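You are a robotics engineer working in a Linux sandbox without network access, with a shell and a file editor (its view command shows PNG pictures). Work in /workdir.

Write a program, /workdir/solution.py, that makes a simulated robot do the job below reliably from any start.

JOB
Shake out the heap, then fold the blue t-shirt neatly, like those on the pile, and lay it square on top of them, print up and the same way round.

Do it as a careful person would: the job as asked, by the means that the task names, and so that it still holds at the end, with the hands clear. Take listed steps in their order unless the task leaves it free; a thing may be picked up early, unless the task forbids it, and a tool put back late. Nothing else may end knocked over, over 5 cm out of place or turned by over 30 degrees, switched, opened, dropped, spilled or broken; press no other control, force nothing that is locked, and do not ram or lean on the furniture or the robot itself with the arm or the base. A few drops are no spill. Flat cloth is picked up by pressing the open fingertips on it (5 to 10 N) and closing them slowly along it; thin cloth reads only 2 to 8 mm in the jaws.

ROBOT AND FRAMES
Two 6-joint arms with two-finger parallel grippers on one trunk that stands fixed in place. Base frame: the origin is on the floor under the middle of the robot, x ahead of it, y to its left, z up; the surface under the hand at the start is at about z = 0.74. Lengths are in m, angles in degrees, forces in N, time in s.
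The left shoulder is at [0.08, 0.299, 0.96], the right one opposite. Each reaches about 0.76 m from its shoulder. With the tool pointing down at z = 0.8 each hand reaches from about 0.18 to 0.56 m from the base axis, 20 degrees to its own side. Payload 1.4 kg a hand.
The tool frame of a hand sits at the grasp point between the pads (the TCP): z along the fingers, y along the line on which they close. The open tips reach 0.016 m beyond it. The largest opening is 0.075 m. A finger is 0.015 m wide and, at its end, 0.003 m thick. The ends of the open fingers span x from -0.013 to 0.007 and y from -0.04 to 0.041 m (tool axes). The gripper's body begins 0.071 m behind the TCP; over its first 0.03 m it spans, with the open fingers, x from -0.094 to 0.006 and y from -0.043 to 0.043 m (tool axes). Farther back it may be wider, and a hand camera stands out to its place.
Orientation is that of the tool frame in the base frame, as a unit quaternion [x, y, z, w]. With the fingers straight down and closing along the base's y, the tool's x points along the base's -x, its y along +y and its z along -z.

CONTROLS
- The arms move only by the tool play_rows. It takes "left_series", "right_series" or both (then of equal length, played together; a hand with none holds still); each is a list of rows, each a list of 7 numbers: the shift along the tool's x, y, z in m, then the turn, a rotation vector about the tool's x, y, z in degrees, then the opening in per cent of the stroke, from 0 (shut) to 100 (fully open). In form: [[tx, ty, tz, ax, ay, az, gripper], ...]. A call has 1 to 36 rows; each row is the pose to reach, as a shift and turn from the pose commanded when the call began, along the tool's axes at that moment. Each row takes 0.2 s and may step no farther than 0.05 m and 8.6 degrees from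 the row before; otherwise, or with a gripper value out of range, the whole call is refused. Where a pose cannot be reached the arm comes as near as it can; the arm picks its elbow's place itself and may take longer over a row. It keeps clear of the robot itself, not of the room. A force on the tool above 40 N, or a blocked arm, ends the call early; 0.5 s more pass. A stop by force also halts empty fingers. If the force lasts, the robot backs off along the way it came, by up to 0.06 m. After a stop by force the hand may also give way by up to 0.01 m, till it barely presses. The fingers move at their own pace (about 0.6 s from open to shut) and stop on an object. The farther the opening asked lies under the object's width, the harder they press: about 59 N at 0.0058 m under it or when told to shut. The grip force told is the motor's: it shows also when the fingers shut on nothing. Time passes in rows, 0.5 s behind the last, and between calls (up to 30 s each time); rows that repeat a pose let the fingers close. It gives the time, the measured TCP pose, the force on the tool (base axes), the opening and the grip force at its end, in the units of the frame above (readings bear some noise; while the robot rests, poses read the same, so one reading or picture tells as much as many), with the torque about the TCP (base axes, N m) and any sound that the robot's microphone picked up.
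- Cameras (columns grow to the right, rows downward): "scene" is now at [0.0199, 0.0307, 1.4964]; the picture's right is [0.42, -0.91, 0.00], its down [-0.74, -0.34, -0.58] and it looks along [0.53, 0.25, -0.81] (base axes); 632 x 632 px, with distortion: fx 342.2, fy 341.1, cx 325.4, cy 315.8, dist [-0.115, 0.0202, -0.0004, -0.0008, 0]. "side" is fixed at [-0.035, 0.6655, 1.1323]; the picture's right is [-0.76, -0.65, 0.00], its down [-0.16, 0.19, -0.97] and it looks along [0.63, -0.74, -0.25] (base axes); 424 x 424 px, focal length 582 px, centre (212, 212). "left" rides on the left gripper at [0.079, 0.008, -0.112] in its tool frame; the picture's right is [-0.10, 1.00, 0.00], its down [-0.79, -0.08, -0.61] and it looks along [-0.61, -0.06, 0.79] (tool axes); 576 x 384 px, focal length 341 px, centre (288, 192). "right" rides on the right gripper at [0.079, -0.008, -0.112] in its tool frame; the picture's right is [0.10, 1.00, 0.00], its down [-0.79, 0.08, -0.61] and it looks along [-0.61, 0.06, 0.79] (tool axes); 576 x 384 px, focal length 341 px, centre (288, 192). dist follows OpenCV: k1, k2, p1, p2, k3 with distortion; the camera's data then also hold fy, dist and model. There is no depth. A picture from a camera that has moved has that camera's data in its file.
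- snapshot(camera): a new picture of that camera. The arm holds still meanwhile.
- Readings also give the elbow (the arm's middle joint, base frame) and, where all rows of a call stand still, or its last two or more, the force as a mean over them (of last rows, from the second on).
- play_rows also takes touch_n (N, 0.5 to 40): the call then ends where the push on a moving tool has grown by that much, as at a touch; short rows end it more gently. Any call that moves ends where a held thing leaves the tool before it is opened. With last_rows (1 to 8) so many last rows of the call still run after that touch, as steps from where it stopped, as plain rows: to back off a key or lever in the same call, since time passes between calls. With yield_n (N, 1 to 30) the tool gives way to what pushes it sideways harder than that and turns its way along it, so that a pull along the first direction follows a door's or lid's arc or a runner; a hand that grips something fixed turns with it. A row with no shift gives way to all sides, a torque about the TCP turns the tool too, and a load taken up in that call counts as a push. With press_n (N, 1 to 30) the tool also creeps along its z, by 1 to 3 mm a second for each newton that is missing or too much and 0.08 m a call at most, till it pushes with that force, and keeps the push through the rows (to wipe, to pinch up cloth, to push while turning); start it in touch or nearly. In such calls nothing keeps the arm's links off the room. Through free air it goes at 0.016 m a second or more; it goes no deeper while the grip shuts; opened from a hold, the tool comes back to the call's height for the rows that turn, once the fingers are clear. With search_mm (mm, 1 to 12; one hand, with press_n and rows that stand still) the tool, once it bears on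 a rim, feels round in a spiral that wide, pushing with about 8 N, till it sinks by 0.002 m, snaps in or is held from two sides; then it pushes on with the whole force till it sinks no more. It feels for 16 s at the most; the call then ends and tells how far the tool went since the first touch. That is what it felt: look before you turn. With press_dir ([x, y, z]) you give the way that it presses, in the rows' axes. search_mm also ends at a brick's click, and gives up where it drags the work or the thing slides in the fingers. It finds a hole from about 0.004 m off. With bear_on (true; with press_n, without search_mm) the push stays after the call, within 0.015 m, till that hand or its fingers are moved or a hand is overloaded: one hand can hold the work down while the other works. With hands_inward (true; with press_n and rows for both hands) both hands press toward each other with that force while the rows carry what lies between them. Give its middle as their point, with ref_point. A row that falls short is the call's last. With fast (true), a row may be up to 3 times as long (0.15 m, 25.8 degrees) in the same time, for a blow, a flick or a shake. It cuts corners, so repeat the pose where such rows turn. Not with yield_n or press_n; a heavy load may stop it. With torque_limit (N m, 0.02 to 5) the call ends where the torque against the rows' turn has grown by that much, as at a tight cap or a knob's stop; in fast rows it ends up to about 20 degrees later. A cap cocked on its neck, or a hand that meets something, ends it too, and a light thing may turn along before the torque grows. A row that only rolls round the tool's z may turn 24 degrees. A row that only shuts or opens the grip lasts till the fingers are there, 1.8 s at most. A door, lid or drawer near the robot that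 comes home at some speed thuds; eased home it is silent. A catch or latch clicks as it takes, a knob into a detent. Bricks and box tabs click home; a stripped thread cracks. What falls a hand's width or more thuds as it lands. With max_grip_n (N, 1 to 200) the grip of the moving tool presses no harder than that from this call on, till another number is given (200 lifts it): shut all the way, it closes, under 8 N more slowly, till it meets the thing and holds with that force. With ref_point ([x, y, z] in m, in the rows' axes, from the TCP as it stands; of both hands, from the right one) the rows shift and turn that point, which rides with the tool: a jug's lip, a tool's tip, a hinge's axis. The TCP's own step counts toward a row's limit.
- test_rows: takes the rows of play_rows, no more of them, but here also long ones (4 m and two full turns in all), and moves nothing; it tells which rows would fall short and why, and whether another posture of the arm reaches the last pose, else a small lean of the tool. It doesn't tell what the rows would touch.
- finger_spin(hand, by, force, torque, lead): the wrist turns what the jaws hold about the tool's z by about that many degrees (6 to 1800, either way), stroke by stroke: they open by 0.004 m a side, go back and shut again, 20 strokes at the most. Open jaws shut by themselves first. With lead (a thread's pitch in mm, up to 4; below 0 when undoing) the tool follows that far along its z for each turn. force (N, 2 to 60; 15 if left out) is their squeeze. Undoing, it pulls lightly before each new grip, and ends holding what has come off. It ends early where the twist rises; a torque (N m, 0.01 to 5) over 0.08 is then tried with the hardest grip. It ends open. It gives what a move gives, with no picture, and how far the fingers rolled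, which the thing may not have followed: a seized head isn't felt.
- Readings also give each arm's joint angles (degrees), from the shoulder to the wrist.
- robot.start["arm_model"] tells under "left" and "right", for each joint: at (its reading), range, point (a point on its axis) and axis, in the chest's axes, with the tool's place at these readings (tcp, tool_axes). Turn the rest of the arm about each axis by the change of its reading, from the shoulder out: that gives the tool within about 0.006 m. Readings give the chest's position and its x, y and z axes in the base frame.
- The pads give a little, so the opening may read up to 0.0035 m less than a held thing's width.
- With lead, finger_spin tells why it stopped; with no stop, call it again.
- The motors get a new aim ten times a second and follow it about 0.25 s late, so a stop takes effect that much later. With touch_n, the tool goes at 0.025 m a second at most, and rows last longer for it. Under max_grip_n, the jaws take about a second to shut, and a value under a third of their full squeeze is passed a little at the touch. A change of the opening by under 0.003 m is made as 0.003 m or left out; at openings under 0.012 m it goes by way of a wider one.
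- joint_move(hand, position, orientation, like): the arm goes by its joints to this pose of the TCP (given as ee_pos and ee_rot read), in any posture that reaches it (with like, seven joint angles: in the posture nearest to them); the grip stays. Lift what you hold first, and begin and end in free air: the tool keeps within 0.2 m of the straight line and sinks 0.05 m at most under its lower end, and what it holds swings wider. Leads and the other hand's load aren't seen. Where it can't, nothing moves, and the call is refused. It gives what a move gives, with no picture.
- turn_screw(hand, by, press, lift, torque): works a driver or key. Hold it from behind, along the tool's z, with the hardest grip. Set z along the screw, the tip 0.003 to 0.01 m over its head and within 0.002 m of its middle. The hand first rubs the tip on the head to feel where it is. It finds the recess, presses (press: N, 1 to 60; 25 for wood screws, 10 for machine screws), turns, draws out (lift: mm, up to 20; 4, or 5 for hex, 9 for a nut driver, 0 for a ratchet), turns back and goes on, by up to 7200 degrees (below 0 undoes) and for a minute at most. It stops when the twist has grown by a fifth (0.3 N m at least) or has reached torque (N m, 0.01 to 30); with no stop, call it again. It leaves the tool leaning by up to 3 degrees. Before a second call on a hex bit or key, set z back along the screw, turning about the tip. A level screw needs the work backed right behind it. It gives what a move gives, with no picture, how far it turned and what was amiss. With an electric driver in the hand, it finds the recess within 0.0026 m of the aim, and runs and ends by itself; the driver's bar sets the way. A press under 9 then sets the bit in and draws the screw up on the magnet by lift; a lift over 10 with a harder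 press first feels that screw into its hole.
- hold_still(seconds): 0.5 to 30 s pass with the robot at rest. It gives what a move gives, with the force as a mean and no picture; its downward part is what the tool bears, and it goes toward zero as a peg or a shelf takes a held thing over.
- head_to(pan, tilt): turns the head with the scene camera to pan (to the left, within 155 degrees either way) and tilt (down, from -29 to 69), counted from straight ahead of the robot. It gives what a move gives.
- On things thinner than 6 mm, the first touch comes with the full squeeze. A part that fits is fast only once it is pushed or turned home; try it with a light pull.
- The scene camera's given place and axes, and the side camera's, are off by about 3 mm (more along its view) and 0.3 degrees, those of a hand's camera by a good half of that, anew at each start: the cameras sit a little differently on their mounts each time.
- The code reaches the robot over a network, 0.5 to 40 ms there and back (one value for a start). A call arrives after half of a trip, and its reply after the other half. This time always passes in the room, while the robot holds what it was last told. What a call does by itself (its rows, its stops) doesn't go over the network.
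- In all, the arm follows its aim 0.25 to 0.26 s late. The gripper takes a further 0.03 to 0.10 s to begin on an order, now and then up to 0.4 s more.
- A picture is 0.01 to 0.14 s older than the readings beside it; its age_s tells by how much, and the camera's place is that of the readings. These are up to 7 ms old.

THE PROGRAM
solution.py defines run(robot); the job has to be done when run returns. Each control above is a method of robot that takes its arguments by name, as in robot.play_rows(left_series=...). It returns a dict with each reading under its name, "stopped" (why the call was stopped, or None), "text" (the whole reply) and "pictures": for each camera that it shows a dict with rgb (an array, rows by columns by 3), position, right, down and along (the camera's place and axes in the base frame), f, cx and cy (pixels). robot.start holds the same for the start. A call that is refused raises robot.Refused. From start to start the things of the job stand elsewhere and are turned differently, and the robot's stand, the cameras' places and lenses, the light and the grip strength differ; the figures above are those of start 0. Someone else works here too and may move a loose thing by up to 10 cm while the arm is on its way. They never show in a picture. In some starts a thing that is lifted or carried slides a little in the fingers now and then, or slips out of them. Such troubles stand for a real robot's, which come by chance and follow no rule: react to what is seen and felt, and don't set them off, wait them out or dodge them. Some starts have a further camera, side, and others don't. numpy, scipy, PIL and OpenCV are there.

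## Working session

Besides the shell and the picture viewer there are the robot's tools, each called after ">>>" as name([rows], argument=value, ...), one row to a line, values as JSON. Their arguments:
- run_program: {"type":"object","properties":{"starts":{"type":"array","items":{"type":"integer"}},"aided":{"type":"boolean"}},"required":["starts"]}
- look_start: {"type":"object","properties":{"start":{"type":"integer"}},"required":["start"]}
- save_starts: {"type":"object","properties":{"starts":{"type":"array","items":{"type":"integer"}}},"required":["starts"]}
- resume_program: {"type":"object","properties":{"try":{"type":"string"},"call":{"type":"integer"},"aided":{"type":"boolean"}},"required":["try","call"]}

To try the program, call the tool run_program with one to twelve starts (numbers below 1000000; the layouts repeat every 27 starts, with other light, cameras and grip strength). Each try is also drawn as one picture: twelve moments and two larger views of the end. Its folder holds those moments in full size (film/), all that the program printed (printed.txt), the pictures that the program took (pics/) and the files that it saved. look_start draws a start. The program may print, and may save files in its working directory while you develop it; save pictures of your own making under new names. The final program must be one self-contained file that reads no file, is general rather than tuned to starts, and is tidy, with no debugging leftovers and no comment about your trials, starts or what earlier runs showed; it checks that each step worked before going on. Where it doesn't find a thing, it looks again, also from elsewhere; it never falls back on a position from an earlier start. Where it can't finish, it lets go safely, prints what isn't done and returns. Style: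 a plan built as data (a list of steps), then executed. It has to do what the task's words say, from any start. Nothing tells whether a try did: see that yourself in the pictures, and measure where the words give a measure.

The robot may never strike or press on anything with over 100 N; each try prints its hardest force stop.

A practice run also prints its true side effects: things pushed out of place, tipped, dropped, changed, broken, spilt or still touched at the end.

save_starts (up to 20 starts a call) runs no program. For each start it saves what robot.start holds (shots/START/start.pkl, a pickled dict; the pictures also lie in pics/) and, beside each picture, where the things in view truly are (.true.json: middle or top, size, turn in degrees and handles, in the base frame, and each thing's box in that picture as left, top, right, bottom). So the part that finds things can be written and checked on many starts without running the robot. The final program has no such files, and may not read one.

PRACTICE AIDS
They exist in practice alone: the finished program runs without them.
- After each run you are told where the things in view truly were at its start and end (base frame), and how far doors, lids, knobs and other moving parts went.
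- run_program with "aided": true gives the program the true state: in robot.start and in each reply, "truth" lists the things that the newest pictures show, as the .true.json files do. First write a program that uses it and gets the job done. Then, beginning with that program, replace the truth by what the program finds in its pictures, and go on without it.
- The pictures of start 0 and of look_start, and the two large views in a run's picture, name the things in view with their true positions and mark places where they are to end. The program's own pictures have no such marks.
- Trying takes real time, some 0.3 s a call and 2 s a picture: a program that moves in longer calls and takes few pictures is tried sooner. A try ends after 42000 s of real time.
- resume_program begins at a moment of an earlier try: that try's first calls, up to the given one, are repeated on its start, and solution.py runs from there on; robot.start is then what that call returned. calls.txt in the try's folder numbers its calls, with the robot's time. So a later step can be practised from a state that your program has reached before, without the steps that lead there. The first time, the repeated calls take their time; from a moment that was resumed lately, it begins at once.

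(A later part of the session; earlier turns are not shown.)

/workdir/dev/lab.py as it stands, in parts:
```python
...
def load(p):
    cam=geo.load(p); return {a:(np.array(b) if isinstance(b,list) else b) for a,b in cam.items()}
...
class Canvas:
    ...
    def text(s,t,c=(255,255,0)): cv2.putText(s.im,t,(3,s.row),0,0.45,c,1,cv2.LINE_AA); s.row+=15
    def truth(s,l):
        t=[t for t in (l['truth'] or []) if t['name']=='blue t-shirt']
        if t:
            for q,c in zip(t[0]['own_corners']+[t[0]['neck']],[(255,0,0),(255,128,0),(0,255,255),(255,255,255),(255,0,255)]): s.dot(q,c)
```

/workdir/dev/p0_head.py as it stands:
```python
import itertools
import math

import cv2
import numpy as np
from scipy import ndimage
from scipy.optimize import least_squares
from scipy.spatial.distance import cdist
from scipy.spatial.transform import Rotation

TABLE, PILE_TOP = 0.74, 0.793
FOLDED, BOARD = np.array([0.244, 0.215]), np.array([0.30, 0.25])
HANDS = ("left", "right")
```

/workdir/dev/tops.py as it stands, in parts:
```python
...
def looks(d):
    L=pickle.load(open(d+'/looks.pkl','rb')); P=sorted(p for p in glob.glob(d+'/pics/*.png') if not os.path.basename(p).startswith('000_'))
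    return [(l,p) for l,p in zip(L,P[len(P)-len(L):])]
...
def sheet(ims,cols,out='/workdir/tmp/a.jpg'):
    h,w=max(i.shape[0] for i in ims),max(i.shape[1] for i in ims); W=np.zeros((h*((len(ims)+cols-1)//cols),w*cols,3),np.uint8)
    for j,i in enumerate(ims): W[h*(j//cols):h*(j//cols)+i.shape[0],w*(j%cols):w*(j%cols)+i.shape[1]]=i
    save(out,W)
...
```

```bash
cd /workdir; cat dev/lab.py | head -80; cat dev/all.py; cat dev/mock2.py; ls dev
```

```text
import sys,time; sys.path.insert(0,'/workdir/dev')
from tops import looks,sheet,rundirs,glob,pickle,os,re
import geo
def load(p):
    cam=geo.load(p); return {a:(np.array(b) if isinstance(b,list) else b) for a,b in cam.items()}
exec(''.join(open('/workdir/dev/'+f).read() for f in ('p0_head.py','p1_arm.py','p2_see.py')))
def log(*a): LAST[:]=a
LAST=[]
np.set_printoptions(precision=3,suppress=True,linewidth=200)
class Canvas:
    def __init__(s,cam,xr=(0.14,0.86),yr=(-0.22,0.62),res=0.0026,z=0.744,text=''):
        s.im=geo.top(cam,xr=xr,yr=yr,res=res,grid=False,z=z); s.xr,s.yr,s.res=xr,yr,res; s.row=14
        if text: s.text(text)
    def px(s,q): q=np.asarray(q); return np.stack([(s.yr[1]-q[...,1])/s.res,(s.xr[1]-q[...,0])/s.res],-1).round().astype(np.int32)
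    def line(s,Q,c,closed=False): cv2.polylines(s.im,[s.px(Q)],closed,c,1,cv2.LINE_AA)
    def dot(s,q,c,r=3): cv2.circle(s.im,tuple(map(int,s.px(np.asarray(q)[:2]))),r,c,-1)
    def text(s,t,c=(255,255,0)): cv2.putText(s.im,t,(3,s.row),0,0.45,c,1,cv2.LINE_AA); s.row+=15
    def truth(s,l):
        t=[t for t in (l['truth'] or []) if t['name']=='blue t-shirt']
        if t:
            for q,c in zip(t[0]['own_corners']+[t[0]['neck']],[(255,0,0),(255,128,0),(0,255,255),(255,255,255),(255,0,255)]): s.dot(q,c)
"""all.py RUN starts: the last stages, one row per try"""
exec(open('/workdir/dev/fin.py').read().split("if __name__")[0])
tags=sys.argv[2].split(','); S=int(os.environ.get('S',300)); ims=[]
for run in sys.argv[3:]:
    d='/workdir/runs/'+(run if '_' in run else sys.argv[1]+'_start'+run); P=pile_truth(d)
    for l,p in looks(d):
        tag=l['tag']; name=p.split('_')[-1][:-4]
        if (tag if name=='scene' else tag+':'+('side' if name=='side' else 'hand')) not in tags: continue
        cam=load(p); t=[t for t in (l['truth'] or []) if t['name']=='blue t-shirt']
        if name in HANDS: im=cv2.resize(cam['rgb'][:,96:480],(S,S),interpolation=cv2.INTER_AREA)
        elif name=='side' or tag in('hanging','draping'): im=crop(cam,t[0]['centre'] if t else [*(P[0]+0.12*unit(P[1])),0.95] if tag=='hanging' else [*P[0],0.8],0.3 if tag=='draping' else 0.2,S)[0]
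        else:
            c,half,z=(P[0],0.17,0.812) if tag in('final','placed held') else (t[0]['centre'] if t else [0.44,0.1],0.27 if tag!='flat' else 0.31,0.748)
            cv=Canvas(cam,(c[0]-half,c[0]+half),(c[1]-half,c[1]+half),2*half/S,z); 
            if tag in('final','placed held'): cv.line(to_base(*P,np.array([[1,1],[1,-1],[-1,-1],[-1,1]])*FOLDED/2),(0,190,0),True)
            cv.truth(l); im=cv2.resize(cv.im,(S,S))
        im=np.clip(im*1.35,0,255).astype(np.uint8); cv2.putText(im,f"{run} #{l['n']} {tag}",(3,14),0,0.45,(255,255,0),1,cv2.LINE_AA); ims.append(im)
sheet(ims,min(len(ims),int(os.environ.get('C',6))))
"""Kinematic stand-in with synthetic pictures: runs every step of the plan."""
import sys,pickle,glob,json,os,numpy as np,cv2,time
from scipy.spatial.transform import Rotation as Rot
sys.path.insert(0,'/workdir/dev')
def loadcam(p):
    cam=json.load(open(p.replace('.png','.json'))); cam={k:(np.array(v) if isinstance(v,list) else v) for k,v in cam.items()}; cam['rgb']=cv2.imread(p)[...,::-1].copy(); return cam
class Mock:
    class Refused(Exception): pass
    def __init__(s,start,pic):
        s.start=pickle.load(open(f'/workdir/shots/{start}/start.pkl','rb')); s.r={k:v for k,v in s.start.items() if k!='pictures'}; s.pic=pic; s.r['stopped']=None; s.r['text']=''
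    def play_rows(s,fast=False,**kw):
        n=0
        for h in ('left','right'):
            rows=kw.get(h+'_series')
            if not rows: continue
            assert 1<=len(rows)<=36; n=len(rows); prev=np.zeros(7); k=3 if fast else 1
            for r in rows:
                r=np.array(r); assert np.linalg.norm(r[:3]-prev[:3])<=0.05*k,(r,prev)
                a=np.degrees((Rot.from_rotvec(prev[3:6],degrees=True).inv()*Rot.from_rotvec(r[3:6],degrees=True)).magnitude()); assert a<=8.6*k,(a,r,prev); prev=r
            R=Rot.from_quat(s.r[h+'_ee_rot']); s.r[h+'_ee_pos']=list(np.array(s.r[h+'_ee_pos'])+R.apply(r[:3])); s.r[h+'_ee_rot']=list((R*Rot.from_rotvec(r[3:6],degrees=True)).as_quat())
            s.r[h+'_gripper_width']=max(0.006,r[6]*0.00075)
        s.r['time']=round(s.r['time']+0.2*n+0.6,1)
        return dict(s.r,pictures={})
    def joint_move(s,hand,position,orientation):
        s.r[hand+'_ee_pos']=position; s.r[hand+'_ee_rot']=orientation; return dict(s.r,pictures={})
    def head_to(s,**kw): return dict(s.r,pictures={})
    def hold_still(s,**kw): return dict(s.r,pictures={})
    def snapshot(s,camera):
        if camera=='side': raise s.Refused()
        return dict(s.r,pictures={camera:loadcam(s.pic)})
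if __name__=='__main__':
    src=open('/workdir/solution.py').read()
    os.makedirs('/workdir/tmp/mock',exist_ok=True); os.chdir('/workdir/tmp/mock')
    if os.path.exists('log.txt'): os.remove('log.txt')
    g={}; exec(compile(src,'/workdir/solution.py','exec'),g)
    class Fake:
        def __init__(s,st):
            GRID=g['GRID']; t=[t for f in glob.glob(f'/workdir/shots/{st}/pics/*.true.json') for t in json.load(open(f))['things'] if t['name']=='folded blue t-shirt' and t['centre'][2]>0.775]
            s.pile=(np.array(t[0]['centre'][:2]),(t[0]['yaw']+90+90)%180-90) if t else (np.array([0.725,-0.13]),45.)
            rot=st in (8,13,15,23,25)
            s.top=((GRID.sum(-1)>0.31)&(GRID.sum(-1)<1.15)&(GRID[...,0]>0.18)) if rot else ((GRID[...,0]>(0.26 if s.pile[0][0]>0.46 else 0.21))&(GRID[...,0]<0.8)&(abs(GRID[...,1]-0.03)<0.55))
            s.top_depth=g['Shape'](s.top).depth
            s.free=g['Shape'](s.top&~np.all(np.abs(g['to_local'](*s.pile,GRID)+[0.008,0])<g['BOARD']/2+0.004,axis=-1))
        def find_pile(s,cam): return s.pile
    RealTable=g['Table']
    for st in map(int,sys.argv[1].split(',')):
        pic=f'/workdir/keep/survey/{st}.png'
        g['Table']=RealTable if os.path.exists(pic) else (lambda cam:Fake(st))
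        if not os.path.exists(pic): pic=f'/workdir/shots/{st}/pics/000_scene.png'
        g['LOG']['limit']=1e9
        job=g['Job'](g['Counting'](Mock(st,pic)))
        def synth(poly,frame,up=True,sun=None):
            m=np.zeros(g['CELLS'],np.uint8); P=((frame.at(np.array(poly))-g['CORNER'])/g['CELL'])[:,::-1].round().astype(np.int32); cv2.fillPoly(m,[P],1)
            sh=g['Shape'](m>0); sh.sun=frame.at(sun or g['SUN']) if up else None; sh.sun_area=0.006*up; sh.marks={}; g['reading_error']=lambda *a:np.zeros(6); job.table.shirt=lambda cam,z=0,behind_arms=0:sh; job.shirt=sh; return sh
        half=[g[k] for k in ('BACK_NECK','COLLAR','SEAM','CUFF_TOP','CUFF_LOW','ARMPIT','HEM')]
        full=half+[(a,-b) for a,b in half[::-1]]
        DEV=[]
        orig=job.arms.resolved
        def spy(w):
            p,gap=orig(w)
            for h in w: DEV.append((h[0],np.linalg.norm((p[h]-w[h])[:3]),np.linalg.norm((p[h]-w[h])[3:]),gap,np.array(w[h]),p[h]))
            return p,gap
        job.arms.resolved=spy
        def step(name,f):
            t=time.process_time(); t0=job.arms.reading['time']; g['log']('STEP',name); DEV.clear()
            try: f(); res='ok'
            except g['Trouble'] as e: res='TROUBLE '+str(e)
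            job.let_go()
            print(name,res,'%.0fs cpu%.1f'%(job.arms.reading['time']-t0,time.process_time()-t),'d%.0f a%.0f g%.0f'%(1000*max(d[1] for d in DEV),max(d[2] for d in DEV),1000*min(d[3] for d in DEV)) if DEV else '',end=' | ',flush=True)
            if name in sys.argv[2:]:
                print()
                for d in DEV:
                    if d[1]>0.001 or d[2]>8: print('   ',d[0],d[4].round(2),(d[5]-d[4]).round(3),'%.3f'%d[3])
        step('survey',lambda:job.survey(0)); g['LOG']['tag']='x'; job.look()
        if 'all' in sys.argv:
            job.shirt=None; step('fetch',lambda:job.fetch(0))
            synth(full,job.flat,False); step('shake',lambda:job.shake_out(0)); job.hem_toward=job.flat.angle; step('spread',lambda:job.spread(0))
            def hem1():
                job.lay_across({'left':job.spreading.at((0.45,0.33)),'right':job.spreading.at((0.02,0.04))}); job.park()
                job.lay_by_hem({'left':job.spreading.at((0.4,0.27)),'right':job.spreading.at((0.1,0.27))}); job.park()
            step('hem1',hem1); step('swing',lambda:job.lay_by_hem(job.shows_hem())); step('back',lambda:job.turn_on_back(job.lies_flat()))
        synth(full,job.flat,True); job.layings=1
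        step('far',lambda:job.fold_far_side(job.lies_on_back()))
        synth([(0.02,0),(0,0.057),(0.018,0.103),(0.47,0.103)]+[(a,-b) for a,b in half[::-1]],job.face_down,False); step('near',lambda:job.fold_near_side(job.has_one_side_in()))
        st_=job.strip.moved(job.strip.own(job.face_down.origin)[0],0)
        rect=[(0.01,0.1),(0.47,0.1),(0.47,-0.1),(0.01,-0.1)]
        synth(rect,st_,False); step('closer',lambda:job.draw_closer(job.is_strip()))
        st_=g['Placing'](st_.at((0.39,0)),st_.angle+6).moved(-0.39,0)
        synth(rect,st_,False); step('half',lambda:job.fold_in_half(job.is_strip()))
        synth([(0,0.1),(0.24,0.1),(0.24,-0.1),(0,-0.1)],g['Placing'](st_.at((0.42,0)),st_.angle+180)); step('turn',lambda:job.turn_packet(job.is_packet()))
        pv=st_.at((0.28,-0.115)); tn=g['PACKET_HEADING']-st_.angle
        synth([(0,0.1),(0.24,0.1),(0.24,-0.1),(0,-0.1)],g['Placing'](g['to_base'](pv,tn,st_.at((0.42,0))-pv),st_.angle+180+tn)); step('pile',lambda:job.lay_on_pile(job.packet_points_away()))
        print('LAYOUT',st,'flat',job.flat.origin.round(2),job.flat.angle,end=' ')
        print('down',job.face_down.origin.round(2),job.face_down.angle,'strip',job.strip.origin.round(2),job.strip.angle,'pile',job.table.pile[0].round(2),round(job.table.pile[1]))
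all.py
brief.sh
build.sh
buildx.sh
chain.py
col.py
d_exp1.py
d_exp2.py
d_log.py
d_resume.py
d_tail.py
e1.py
e2.py
e3.py
e4.py
e5.py
ed.py
fin.py
geo.py
grid.py
hands.py
ik.py
judge.py
keep.sh
kin.py
lab.py
lib0.py
mock.py
mock2.py
mont.py
p0_head.py
p1_026_old.py
p1_027_old.py
p1_028_old.py
p1_arm.py
p1_five_old.py
p1_old.py
p2_027_old.py
p2_028_old.py
p2_old.py
p2_see.py
p3_017_old.py
p3_018_old.py
p3_020_old.py
p3_022_old.py
p3_026_old.py
p3_027_old.py
p3_028_old.py
p3_flap_old.py
p3_job.py
p3_shoulder_old.py
p3_side_old.py
piles.pkl
pinches.py
scoops.py
seen.py
seen_now.py
seq.py
short.sh
sights.py
steps.py
tops.py
touch.py
vis0.py
x_swing.py
```

```bash
cd /workdir; cat > tmp/v.py <<'E'
exec(open('/workdir/dev/lab.py').read())
ims=[]
for run in ('028_start143','028_start148','028_start158'):
    d='/workdir/runs/'+run
    prev=None
    for l,p in looks(d):
        t=[t for t in (l['truth'] or []) if 'folded' in t['name'] or 'board' in t['name']]
        if p.endswith('scene.png') and t:
            cur=[(x['name'][:6],x['centre'],x.get('yaw')) for x in t]
            if cur!=prev: print(run,l['n'],l['tag'],cur)
            prev=cur
        if l['tag']=='one side':
            cv=Canvas(load(p),(0.1,0.95),(-0.35,0.6),0.0017); cv.truth(l); cv.text(run); ims.append(cv.im)
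sheet(ims[:3],3)
E
python3 tmp/v.py; for s in 148 158; do grep -n "station\|  pile" runs/028_start$s/log.txt | cut -c1-200; awk '/STEP fold its far/,/STEP fold its near/' runs/028_start$s/log.txt | cut -c1-200 | grep -A7 draping | head -20; done
```

```text
028_start143 70 drawn [('shirt ', [0.697, -0.131, 0.746], -56.0), ('folded', [0.703, -0.129, 0.762], -60.0), ('folded', [0.711, -0.129, 0.783], -57.0)]
028_start143 146 hanging [('folded', [0.711, -0.129, 0.783], -57.0), ('folded', [0.703, -0.129, 0.762], -60.0), ('shirt ', [0.697, -0.131, 0.746], -56.0)]
028_start148 74 drawn [('shirt ', [0.71, -0.143, 0.746], -46.0), ('folded', [0.727, -0.143, 0.762], -53.0), ('folded', [0.738, -0.145, 0.783], -51.0)]
028_start158 68 drawn [('shirt ', [0.714, -0.097, 0.746], -54.0), ('folded', [0.721, -0.094, 0.762], -58.0), ('folded', [0.729, -0.095, 0.783], -56.0)]
028_start158 96 draped [('folded', [0.721, -0.094, 0.762], -58.0), ('shirt ', [0.714, -0.097, 0.746], -54.0), ('folded', [0.729, -0.095, 0.783], -56.0)]
8:  station 0.3480000000000001 -0.04799999999999982 100.0 [-0.008  0.046  0.072  0.1    0.033  0.     0.092  0.292  0.108  0.408  0.014  0.067  0.409  0.121  0.36   0.007  0.357  0.026  0.502]
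9:  station 0.3640000000000001 0.4480000000000006 -72.0 [ 0.043  0.047 -0.002  0.11   0.049  0.05   0.142  0.068  0.393  0.017  0.022  0.07   0.152  0.007  0.453]
10:  station 0.3720000000000001 0.36800000000000055 -70.0 [ 0.08  -0.006  0.03   0.064  0.033  0.077  0.003  0.069  0.005  0.436  0.048  0.326  0.381 -0.003]
11:  pile (array([ 0.724, -0.144]), 44.57056881625831)
174:  station 0.3480000000000001 -0.039999999999999813 100.0 [-0.003  0.045  0.02   0.095  0.037 -0.005  0.086  0.287  0.108  0.402  0.014  0.069  0.409  0.119  0.36   0.003  0.357  0.023  0.502]
175:  station 0.3640000000000001 0.4560000000000006 -72.0 [0.043 0.047 0.004 0.056 0.017 0.044 0.137 0.071 0.393 0.01  0.022 0.065 0.152 0.003 0.453]
176:  station 0.3880000000000001 0.36800000000000055 -78.0 [ 0.091 -0.009  0.002  0.04  -0.004  0.07  -0.009  0.077  0.056  0.398  0.063  0.296  0.401 -0.014]
177:  pile (array([ 0.74 , -0.151]), 36.33338962148156)
  #58 LOOK draping {'centre': [0.246, 0.109, 0.98], 'top_z': 1.149, 'own_corners': [[0.321, -0.148, 1.052], [0.272, -0.101, 0.838], [0.258, 0.246, 0.778], [0.196, 0.21, 0.993]], 'lies_open': 0.22, 'ne
  #59 t=109.3 real=1521 rows=20
      l [0.551 0.401 0.752] y-70 t5 b15 err=[-8 -5  2] F=[-8 -2  2] w=3.0
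      r [ 0.704 -0.018  0.752] y110 t5 b-45 err=[-5  5 16] F=[-4 -2  8] w=2.0
  #60 t=110.8 real=1542 rows=4
      l [0.539 0.401 0.82 ] y-70 t5 b15 err=[ 4 -1 -9] F=[-3 -1  0] w=38.0
      r [ 0.676 -0.033  0.809] y110 t5 b-45 err=[  0   4 -15] F=[10  4 -2] w=38.0
  #61 t=113.5 real=1550 rows=11
8:  station 0.3400000000000001 -0.031999999999999806 100.0 [-0.008  0.035  0.038  0.098  0.029 -0.004  0.076  0.287  0.1    0.402  0.006  0.078  0.401  0.125  0.352  0.004  0.349  0.026  0.494]
9:  station 0.3640000000000001 0.4560000000000006 -72.0 [ 0.041  0.045 -0.002  0.062  0.027  0.045  0.138  0.071  0.393  0.01   0.022  0.065  0.152  0.003  0.453]
10:  station 0.3480000000000001 0.38400000000000056 -66.0 [ 0.058 -0.007  0.01   0.025  0.049  0.064 -0.001  0.049 -0.014  0.437  0.063  0.323  0.393 -0.013]
11:  pile (array([ 0.727, -0.091]), 35.21506872832136)
  #56 LOOK draping {'centre': [0.244, 0.109, 0.995], 'top_z': 1.146, 'own_corners': [[0.343, -0.14, 1.098], [0.337, -0.083, 0.849], [0.2, 0.229, 0.772], [0.18, 0.203, 0.999]], 'lies_open': 0.14, 'neck
  #57 t=112.7 real=1584 rows=21
      l [0.534 0.434 0.752] y-66 t5 b15 err=[-8 -4  2] F=[-7 -2  1] w=3.5
      r [0.712 0.035 0.767] y120 t11 b-51 err=[-5  1  5] F=[-13  -6   2] w=3.0
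  #58 t=114.8 real=1619 rows=7
      l [0.522 0.433 0.82 ] y-66 t5 b15 err=[  4  -1 -10] F=[-2 -1 -2] w=37.5
      r [0.686 0.01  0.82 ] y120 t11 b-51 err=[ -3   1 -20] F=[10  5 -4] w=37.0
  #59 t=117.7 real=1627 rows=12
```

View /workdir/tmp/a.jpg

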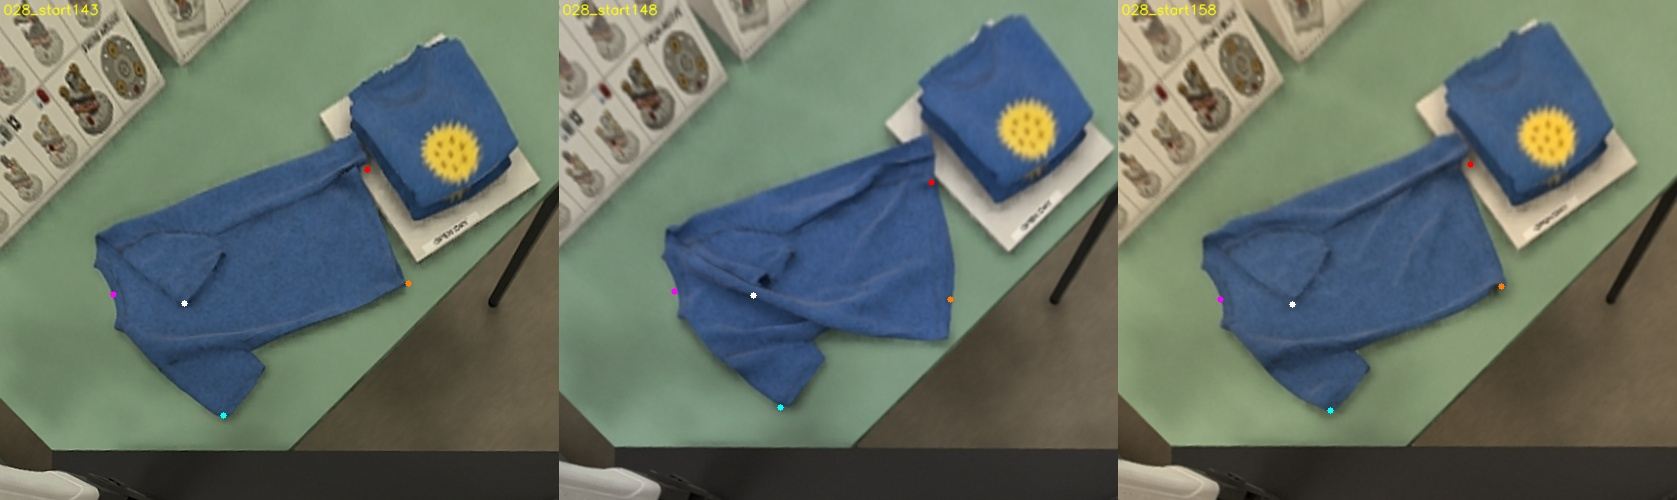

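```bash
cd /workdir; awk '/STEP fold its near/,/STEP turn it round/' runs/028_start143/log.txt | cut -c1-330 | grep -v "LOOK sight\|LOOK pinched" | head -150
```

```text
STEP fold its near side in t 120.2
  own [ 0.125 -0.249  0.463 -0.152]
  grips {'left': array([0.264, 0.218]), 'right': array([ 0.474, -0.064])} {'left': array([  0.26 ,   0.219,   0.728, -69.25 ,   5.   ,   0.   ]), 'right': array([  0.47 ,  -0.066,   0.725, 110.75 ,   5.   ,   0.   ])} 0.035
  #63 t=123.8 real=1672 rows=14
      l [0.26  0.219 0.79 ] y-69 t5 b0 err=[3 0 4] F=[0 2 3] w=37.8
      r [ 0.47  -0.066  0.79 ] y111 t5 b0 err=[ 4  0 12] F=[1 1 3] w=37.2
  located [  0.   2. -10.] [ 0.3 -0.3 -2.3] cost 86 [237]
  located [-2.  4. -1.] [ 0.1 -0.4 -0.3] cost 9 [195]
  grips {'left': array([0.264, 0.218]), 'right': array([ 0.474, -0.064])} {'left': array([  0.26 ,   0.217,   0.734, -69.25 ,   5.   ,   0.   ]), 'right': array([  0.472,  -0.07 ,   0.725, 110.75 ,   5.   ,   0.   ])} 0.035
  #66 t=130.9 real=1786 rows=7
      l [0.26  0.217 0.734] y-69 t5 b0 err=[6 4 7] F=[ 0  0 10] w=3.2
      r [ 0.472 -0.07   0.725] y111 t5 b0 err=[10  7 17] F=[2 2 4] w=2.8
  #69 t=132.9 real=1822 rows=7
      l [0.238 0.195 0.83 ] y-68 t5 b-10 err=[-1  0  0] F=[-4  2  0] w=3.2
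      r [ 0.438 -0.091  0.758] y112 t5 b10 err=[-2 -1 -7] F=[-5  0 -2] w=2.8
  #70 LOOK drawn {'centre': [0.454, 0.158, 0.753], 'top_z': 0.847, 'own_corners': [[0.634, -0.046, 0.758], [0.437, -0.109, 0.756], [0.238, 0.198, 0.832], [0.381, 0.248, 0.751]], 'lies_open': 0.71, 'neck': [0.387, 0.368, 0.742]}
  drawn [0.379 0.407] -65.325 [ 0.131 -0.216  0.473 -0.157] [ 0.143  0.021  0.473 -0.085]
  #71 t=136.3 real=1880 rows=13
      l [0.457 0.283 0.756] y-59 t11 b-28 err=[-1  1  5] F=[-12  -2   1] w=3.2
      r [ 0.501 -0.063  0.756] y115 t5 b4 err=[-4  1  0] F=[1 0 1] w=2.8
  #72 t=137.2 real=1894 rows=1
      l [0.458 0.282 0.756] y-59 t11 b-28 err=[0 2 6] F=[-12  -1   1] w=3.2
      r [ 0.505 -0.064  0.756] y115 t5 b4 err=[-1  2  5] F=[-10  -6   0] w=2.8
  #73 LOOK draped {'centre': [0.482, 0.169, 0.748], 'top_z': 0.784, 'own_corners': [[0.634, -0.046, 0.758], [0.505, -0.078, 0.765], [0.461, 0.285, 0.765], [0.384, 0.248, 0.752]], 'lies_open': 0.53, 'neck': [0.388, 0.368, 0.742]}
  #74 t=141.4 real=1940 rows=27
      l [0.498 0.3   0.791] y-59 t15 b-20 err=[-3 -2 -5] F=[-8 -1 -1] w=30.2
      r [ 0.545 -0.045  0.791] y107 t20 b4 err=[5 3 9] F=[-5 -4  1] w=29.8
      TEXT ['right hand out of reach, approached as far as the arm can: row 12 (row 12: joint 4 at its end (1 is at the shoulder); short by 0.002 m and 3.0 degrees)']
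  #75 t=142.2 real=1941 rows=26
      l [0.495 0.299 0.787] y-59 t15 b-20 err=[-1  0 -1] F=[-8  0 -1] w=30.2
      r [ 0.549 -0.043  0.798] y88 t30 b3 err=[-3 -2 -1] F=[-2 -2  2] w=29.8
      TEXT ['right hand out of reach, approached as far as the arm can: row 1 (row 1: joint 4 at its end (1 is at the shoulder); short by 0.002 m and 7.0 degrees)']
  #76 t=143.1 real=1942 rows=32
      l [0.494 0.298 0.785] y-59 t16 b-21 err=[0 0 0] F=[-8 -1 -1] w=30.2
      r [ 0.546 -0.044  0.798] y137 t-7 b3 err=[-1  0  0] F=[-4 -2  2] w=29.8
      TEXT ["right hand out of reach, approached as far as the arm can: row 1 (row 1: the arm can't take that pose from this posture; short by 0.003 m and 7.0 degrees)"]
  #77 t=145.1 real=1949 rows=36
      l [0.494 0.298 0.785] y-59 t16 b-21 err=[0 0 0] F=[-8 -1 -1] w=30.2
      r [ 0.546 -0.044  0.798] y142 t-15 b3 err=[-4  1 -2] F=[-5 -2  1] w=29.8
      TEXT ['right hand out of reach, approached as far as the arm can: row 6 (row 6: joint 4 at its end (1 is at the shoulder); short by 0.003 m and 9.0 degrees)']
  #78 t=147.1 real=1955 rows=36
      l [0.494 0.298 0.786] y-59 t16 b-21 err=[1 0 1] F=[-8 -1 -1] w=30.2
      r [ 0.546 -0.044  0.798] y95 t38 b3 err=[2 1 2] F=[-4 -1  1] w=29.8
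      TEXT ["right hand out of reach, approached as far as the arm can: row 6 (row 6: the arm can't take that pose from this posture; short by 0.002 m and 9.0 degrees)"]
TROUBLE an arm keeps falling short of its path
  #79 t=147.9 real=1956 rows=17
      l [0.495 0.298 0.791] y-59 t16 b-20 err=[-1  0 -4] F=[-6 -2 -1] w=30.2
      r [ 0.549 -0.043  0.804] y129 t-1 b2 err=[-3 -2 -6] F=[-3 -2  1] w=29.8
      TEXT ["right hand out of reach, approached as far as the arm can: row 1 (row 1: the arm can't take that pose from this posture; short by 0.006 m and 17.0 degrees)"]
  #80 t=148.7 real=1957 rows=22
      l [0.495 0.299 0.788] y-59 t16 b-21 err=[0 0 0] F=[-5  0 -2] w=30.2
      r [ 0.546 -0.045  0.799] y129 t1 b3 err=[-2 -1  0] F=[-3 -2  2] w=29.8
      TEXT ["right hand out of reach, approached as far as the arm can: row 1 (row 1: the arm can't take that pose from this posture; short by 0.004 m and 16.0 degrees)"]
  #81 t=149.5 real=1957 rows=27
      l [0.495 0.298 0.788] y-59 t15 b-21 err=[0 0 0] F=[-5  0 -1] w=30.2
      r [ 0.544 -0.046  0.799] y129 t1 b3 err=[-1 -1 -1] F=[-3 -1  2] w=29.8
      TEXT ["right hand out of reach, approached as far as the arm can: row 1 (row 1: the arm can't take that pose from this posture; short by 0.004 m and 16.0 degrees)"]
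  #82 t=150.3 real=1958 rows=32
      l [0.495 0.298 0.788] y-59 t15 b-21 err=[0 0 0] F=[-5  0  0] w=30.2
      r [ 0.543 -0.047  0.798] y128 t0 b3 err=[0 0 0] F=[-4 -2  2] w=29.8
      TEXT ["right hand out of reach, approached as far as the arm can: row 1 (row 1: the arm can't take that pose from this posture; short by 0.003 m and 16.0 degrees)"]
  #83 t=151.6 real=1959 rows=36
      l [0.495 0.298 0.788] y-59 t15 b-21 err=[0 0 0] F=[-5  0 -1] w=30.2
      r [ 0.543 -0.047  0.799] y92 t33 b3 err=[ 1  0 -1] F=[-4 -2  1] w=29.8
      TEXT ['right hand out of reach, approached as far as the arm can: row 2 (row 2: joint 4 at its end (1 is at the shoulder); short by 0.002 m and 9.0 degrees)']
  #84 t=152.6 real=1960 rows=16
      l [0.494 0.298 0.811] y-59 t17 b-19 err=[2 1 5] F=[11  1  0] w=30.2
      r [ 0.544 -0.047  0.818] y145 t-12 b2 err=[-1 -2 -7] F=[-3  0 -1] w=29.8
      TEXT ['right hand out of reach, approached as far as the arm can: row 2 (row 2: joint 4 at its end (1 is at the shoulder); short by 0.005 m and 12.0 degrees)']
  #85 t=153.9 real=1961 rows=21
      l [0.494 0.298 0.819] y-59 t17 b-19 err=[-3  0 -4] F=[12  1  0] w=30.2
      r [ 0.544 -0.047  0.825] y131 t-1 b2 err=[ 3 -3 10] F=[-5 -4  2] w=29.8
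      TEXT ['right hand out of reach, approached as far as the arm can: row 3 (row 3: joint 4 at its end (1 is at the shoulder); short by 0.003 m and 13.0 degrees)']
  #86 t=155.0 real=1962 rows=24
      l [0.492 0.298 0.816] y-59 t17 b-19 err=[-1  0 -1] F=[ 6  1 -1] w=30.2
      r [ 0.546 -0.049  0.833] y141 t-14 b1 err=[-1 -1  1] F=[-4 -3  2] w=29.8
      TEXT ['right hand out of reach, approached as far as the arm can: row 2 (row 2: joint 4 at its end (1 is at the shoulder); short by 0.003 m and 13.0 degrees)']
  #87 t=156.5 real=1963 rows=29
      l [0.493 0.298 0.817] y-59 t17 b-19 err=[0 0 0] F=[10  2  0] w=30.2
      r [ 0.546 -0.048  0.83 ] y94 t34 b1 err=[-2  2 -1] F=[-4 -2  2] w=29.8
      TEXT ['right hand out of reach, approached as far as the arm can: row 4 (row 4: joint 4 at its end (1 is at the shoulder); short by 0.003 m and 12.0 degrees)']
  #88 t=157.5 real=1964 rows=25
      l [0.493 0.298 0.817] y-59 t17 b-19 err=[0 0 0] F=[ 4 -1 -1] w=30.2
      r [ 0.544 -0.047  0.829] y146 t-14 b1 err=[4 3 8] F=[-4 -2  2] w=29.8
      TEXT ['right hand out of reach, approached as far as the arm can: row 2 (row 2: joint 4 at its end (1 is at the shoulder); short by 0.002 m and 9.0 degrees)']
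  #89 t=160.5 real=1966 rows=12
      l [0.17  0.55  0.965] y60 t5 b0 err=[ 1 -1 -3] F=[-2 -5 -2] w=36.2
      r [ 0.17  -0.55   0.965] y-60 t5 b0 err=[-9  3 15] F=[-3  2 -2] w=35.8
  #90 joint_move 161.3
  #91 joint_move 162.0
  #92 LOOK strip {'centre': [0.482, 0.168, 0.747], 'top_z': 0.777, 'own_corners': [[0.634, -0.046, 0.758], [0.519, -0.079, 0.755], [0.468, 0.28, 0.767], [0.384, 0.248, 0.752]], 'lies_open': 0.53, 'neck': [0.388, 0.368, 0.742]}
  collar 8.2 0.006314072847366445 -0.0119999999999999
  strip [0.397 0.38 ] -67.5 [0.474 0.212] fill 0.94 [ 0.006 -0.012]
  collar 8.2 0.006314072847366445 -0.0119999999999999
  strip [0.397 0.38 ] -67.5 [0.474 0.212] fill 0.94 [ 0.006 -0.012]
STEP draw it closer t 162.0
  grips {'left': array([0.337, 0.274])} {'left': array([ 0.333,  0.275,  0.728, 22.5  ,  5.   ,  0.   ])} 0.035
  #93 t=164.3 real=1970 rows=7
      l [0.333 0.275 0.79 ] y22 t5 b0 err=[2 0 4] F=[0 2 2] w=36.2
  located [ 1.  8. -7.] [ 0.1  1.7 -0.5] cost 22 [265]
  grips {'left': array([0.337, 0.274])} {'left': array([ 0.333,  0.267,  0.732, 22.5  ,  5.   ,  0.   ])} 0.035
  #95 t=166.6 real=1992 rows=7
      l [0.333 0.267 0.732] y22 t5 b0 err=[ 3 -1  9] F=[-2  1  7] w=1.8
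  #97 t=168.6 real=2022 rows=7
      l [0.273 0.204 0.752] y36 t-1 b0 err=[ 4  5 -4] F=[ 4  0 -3] w=1.8
  #98 t=170.2 real=2042 rows=4
      l [0.274 0.204 0.822] y36 t-1 b0 err=[ 9 -4 -7] F=[-1  2 -2] w=37.8
  #99 t=171.7 real=2044 rows=5
      l [0.17  0.55  0.965] y60 t5 b0 err=[ 6  2 -2] F=[-2 -1 -3] w=37.8
  #100 LOOK strip {'centre': [0.444, 0.154, 0.747], 'top_z': 0.774, 'own_corners': [[0.635, -0.024, 0.754], [0.532, -0.077, 0.754], [0.405, 0.259, 0.768], [0.33, 0.208, 0.75]], 'lies_open': 0.53, 'neck': [0.305, 0.325, 0.742]}
  collar 8.4 0.005653496921062581 -0.0119999999999999
  strip [0.311 0.34 ] -54.0 [0.475 0.214] fill 0.95 [ 0.006 -0.012]
STEP fold it in half t 171.7
  shoulders {'left': array([0.384, 0.365]), 'right': array([0.258, 0.275])}
  grips {'left': array([0.584, 0.094]), 'right': array([0.463, 0.005])} {'left': array([ 0.577,  0.097,  0.719,  5.   , 22.   ,  0.   ]), 'right': array([ 0.458,  0.002,  0.723, 46.   , 24.   ,  0.   ])} 0.036
  #101 t=174.6 real=2047 rows=10 gap=0.036
      l [0.577 0.097 0.79 ] y5 t22 b0 err=[ 0 -5 14] F=[ 1 -2  3] w=37.8
      r [0.458 0.002 0.79 ] y46 t24 b0 err=[ 2  0 10] F=[1 0 2] w=35.8
  located [ 1.  3. -8.] [ 0.6  0.7 -1.3] cost 15 [181]
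  located [ 0. -1.  0.] [-0.9  0.4  0.7] cost 46 [348]
  grips {'left': array([0.384, 0.365]), 'right': array([0.258, 0.275])} {'left': array([ 0.38 ,  0.364,  0.728, 11.   ,  3.   ,  0.   ]), 'right': array([ 0.255,  0.264,  0.717, 80.   , 26.   ,  0.   ])} 0.056
  #104 t=176.7 real=2050 rows=7 gap=0.045
      l [0.38  0.364 0.79 ] y11 t3 b0 err=[3 3 5] F=[1 0 3] w=37.8
      r [0.255 0.264 0.79 ] y80 t29 b0 err=[-3  5 10] F=[0 1 3] w=35.8
  located [ 0.  3. -3.] [ 1.1  0.2 -0.3] cost 14 [196]
  located [ 0.  8. -6.] [-3.3  0.7  1.4] cost 21 [187]
  grips {'left': array([0.384, 0.365]), 'right': array([0.258, 0.275])} {'left': array([ 0.379,  0.361,  0.73 , 11.   ,  3.   ,  0.   ]), 'right': array([ 0.255,  0.256,  0.72 , 80.   , 26.   ,  0.   ])} 0.061
  #107 t=179.6 real=2083 rows=7 gap=0.060
      l [0.379 0.361 0.73 ] y11 t3 b0 err=[ 1  0 12] F=[-2  1  7] w=2.4
      r [0.255 0.256 0.72 ] y80 t26 b0 err=[ 4 16 32] F=[-3 -7  7] w=2.0
  #110 t=181.1 real=2116 rows=4 gap=0.059
      l [0.35  0.402 0.765] y11 t3 b0 err=[-2 -3 -5] F=[ 5  3 -3] w=2.4
      r [0.225 0.296 0.768] y92 t32 b0 err=[ 9  6 18] F=[ -4 -11   2] w=2.0
  #111 LOOK drawn {'centre': [0.425, 0.205, 0.748], 'top_z': 0.782, 'own_corners': [[0.634, 0.041, 0.745], [0.538, -0.023, 0.754], [0.379, 0.311, 0.766], [0.304, 0.258, 0.75]], 'lies_open': 0.53, 'neck': [0.275, 0.368, 0.756]}
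  hem [0.589 0.017] -48.625 [array([-0.447,  0.073]), array([-0.455, -0.073])] [array([0.023, 0.073]), array([ 0.022, -0.081])]
  #112 t=185.2 real=2193 rows=17 gap=0.038
      l [0.612 0.092 0.77 ] y11 t28 b0 err=[-11   3   3] F=[-12   6   0] w=2.4
      r [0.496 0.003 0.762] y46 t21 b30 err=[0 0 3] F=[-12  -4   1] w=1.8
  #113 t=185.9 real=2213 rows=1 gap=0.040
      l [0.624 0.09  0.77 ] y11 t31 b0 err=[-10   2   6] F=[-12   6   1] w=2.4
      r [0.496 0.003 0.762] y40 t21 b30 err=[-3  2 -4] F=[ 8  2 -1] w=2.0
  #114 LOOK draped {'centre': [0.525, 0.114, 0.754], 'top_z': 0.791, 'own_corners': [[0.632, 0.014, 0.745], [0.52, -0.028, 0.756], [0.47, 0.129, 0.76], [0.504, 0.087, 0.754]], 'lies_open': 0.29, 'neck': [0.542, 0.064, 0.775]}
  #115 t=188.9 real=2284 rows=5 gap=0.036
      l [0.657 0.052 0.83 ] y5 t43 b0 err=[  0   1 -11] F=[ 4 -2 -1] w=30.4
      r [ 0.529 -0.034  0.822] y34 t21 b30 err=[ -2   4 -13] F=[10  3 -1] w=30.0
  #116 t=191.2 real=2293 rows=8 gap=0.038
      l [0.17  0.55  0.965] y60 t5 b0 err=[-3  7 -5] F=[-2 -4 -2] w=36.4
      r [ 0.17  -0.55   0.965] y-60 t5 b0 err=[ 4 -4 -4] F=[-2  5 -4] w=36.0
  #117 LOOK packet {'centre': [0.525, 0.114, 0.753], 'top_z': 0.791, 'own_corners': [[0.633, 0.012, 0.746], [0.529, -0.028, 0.759], [0.47, 0.131, 0.761], [0.503, 0.088, 0.755]], 'lies_open': 0.29, 'neck': [0.542, 0.057, 0.756]}
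  packet [0.534 0.105] -64.1477818947436 [0.241 0.228] fill 0.96 out 0.004 [-0.071  0.011]
```

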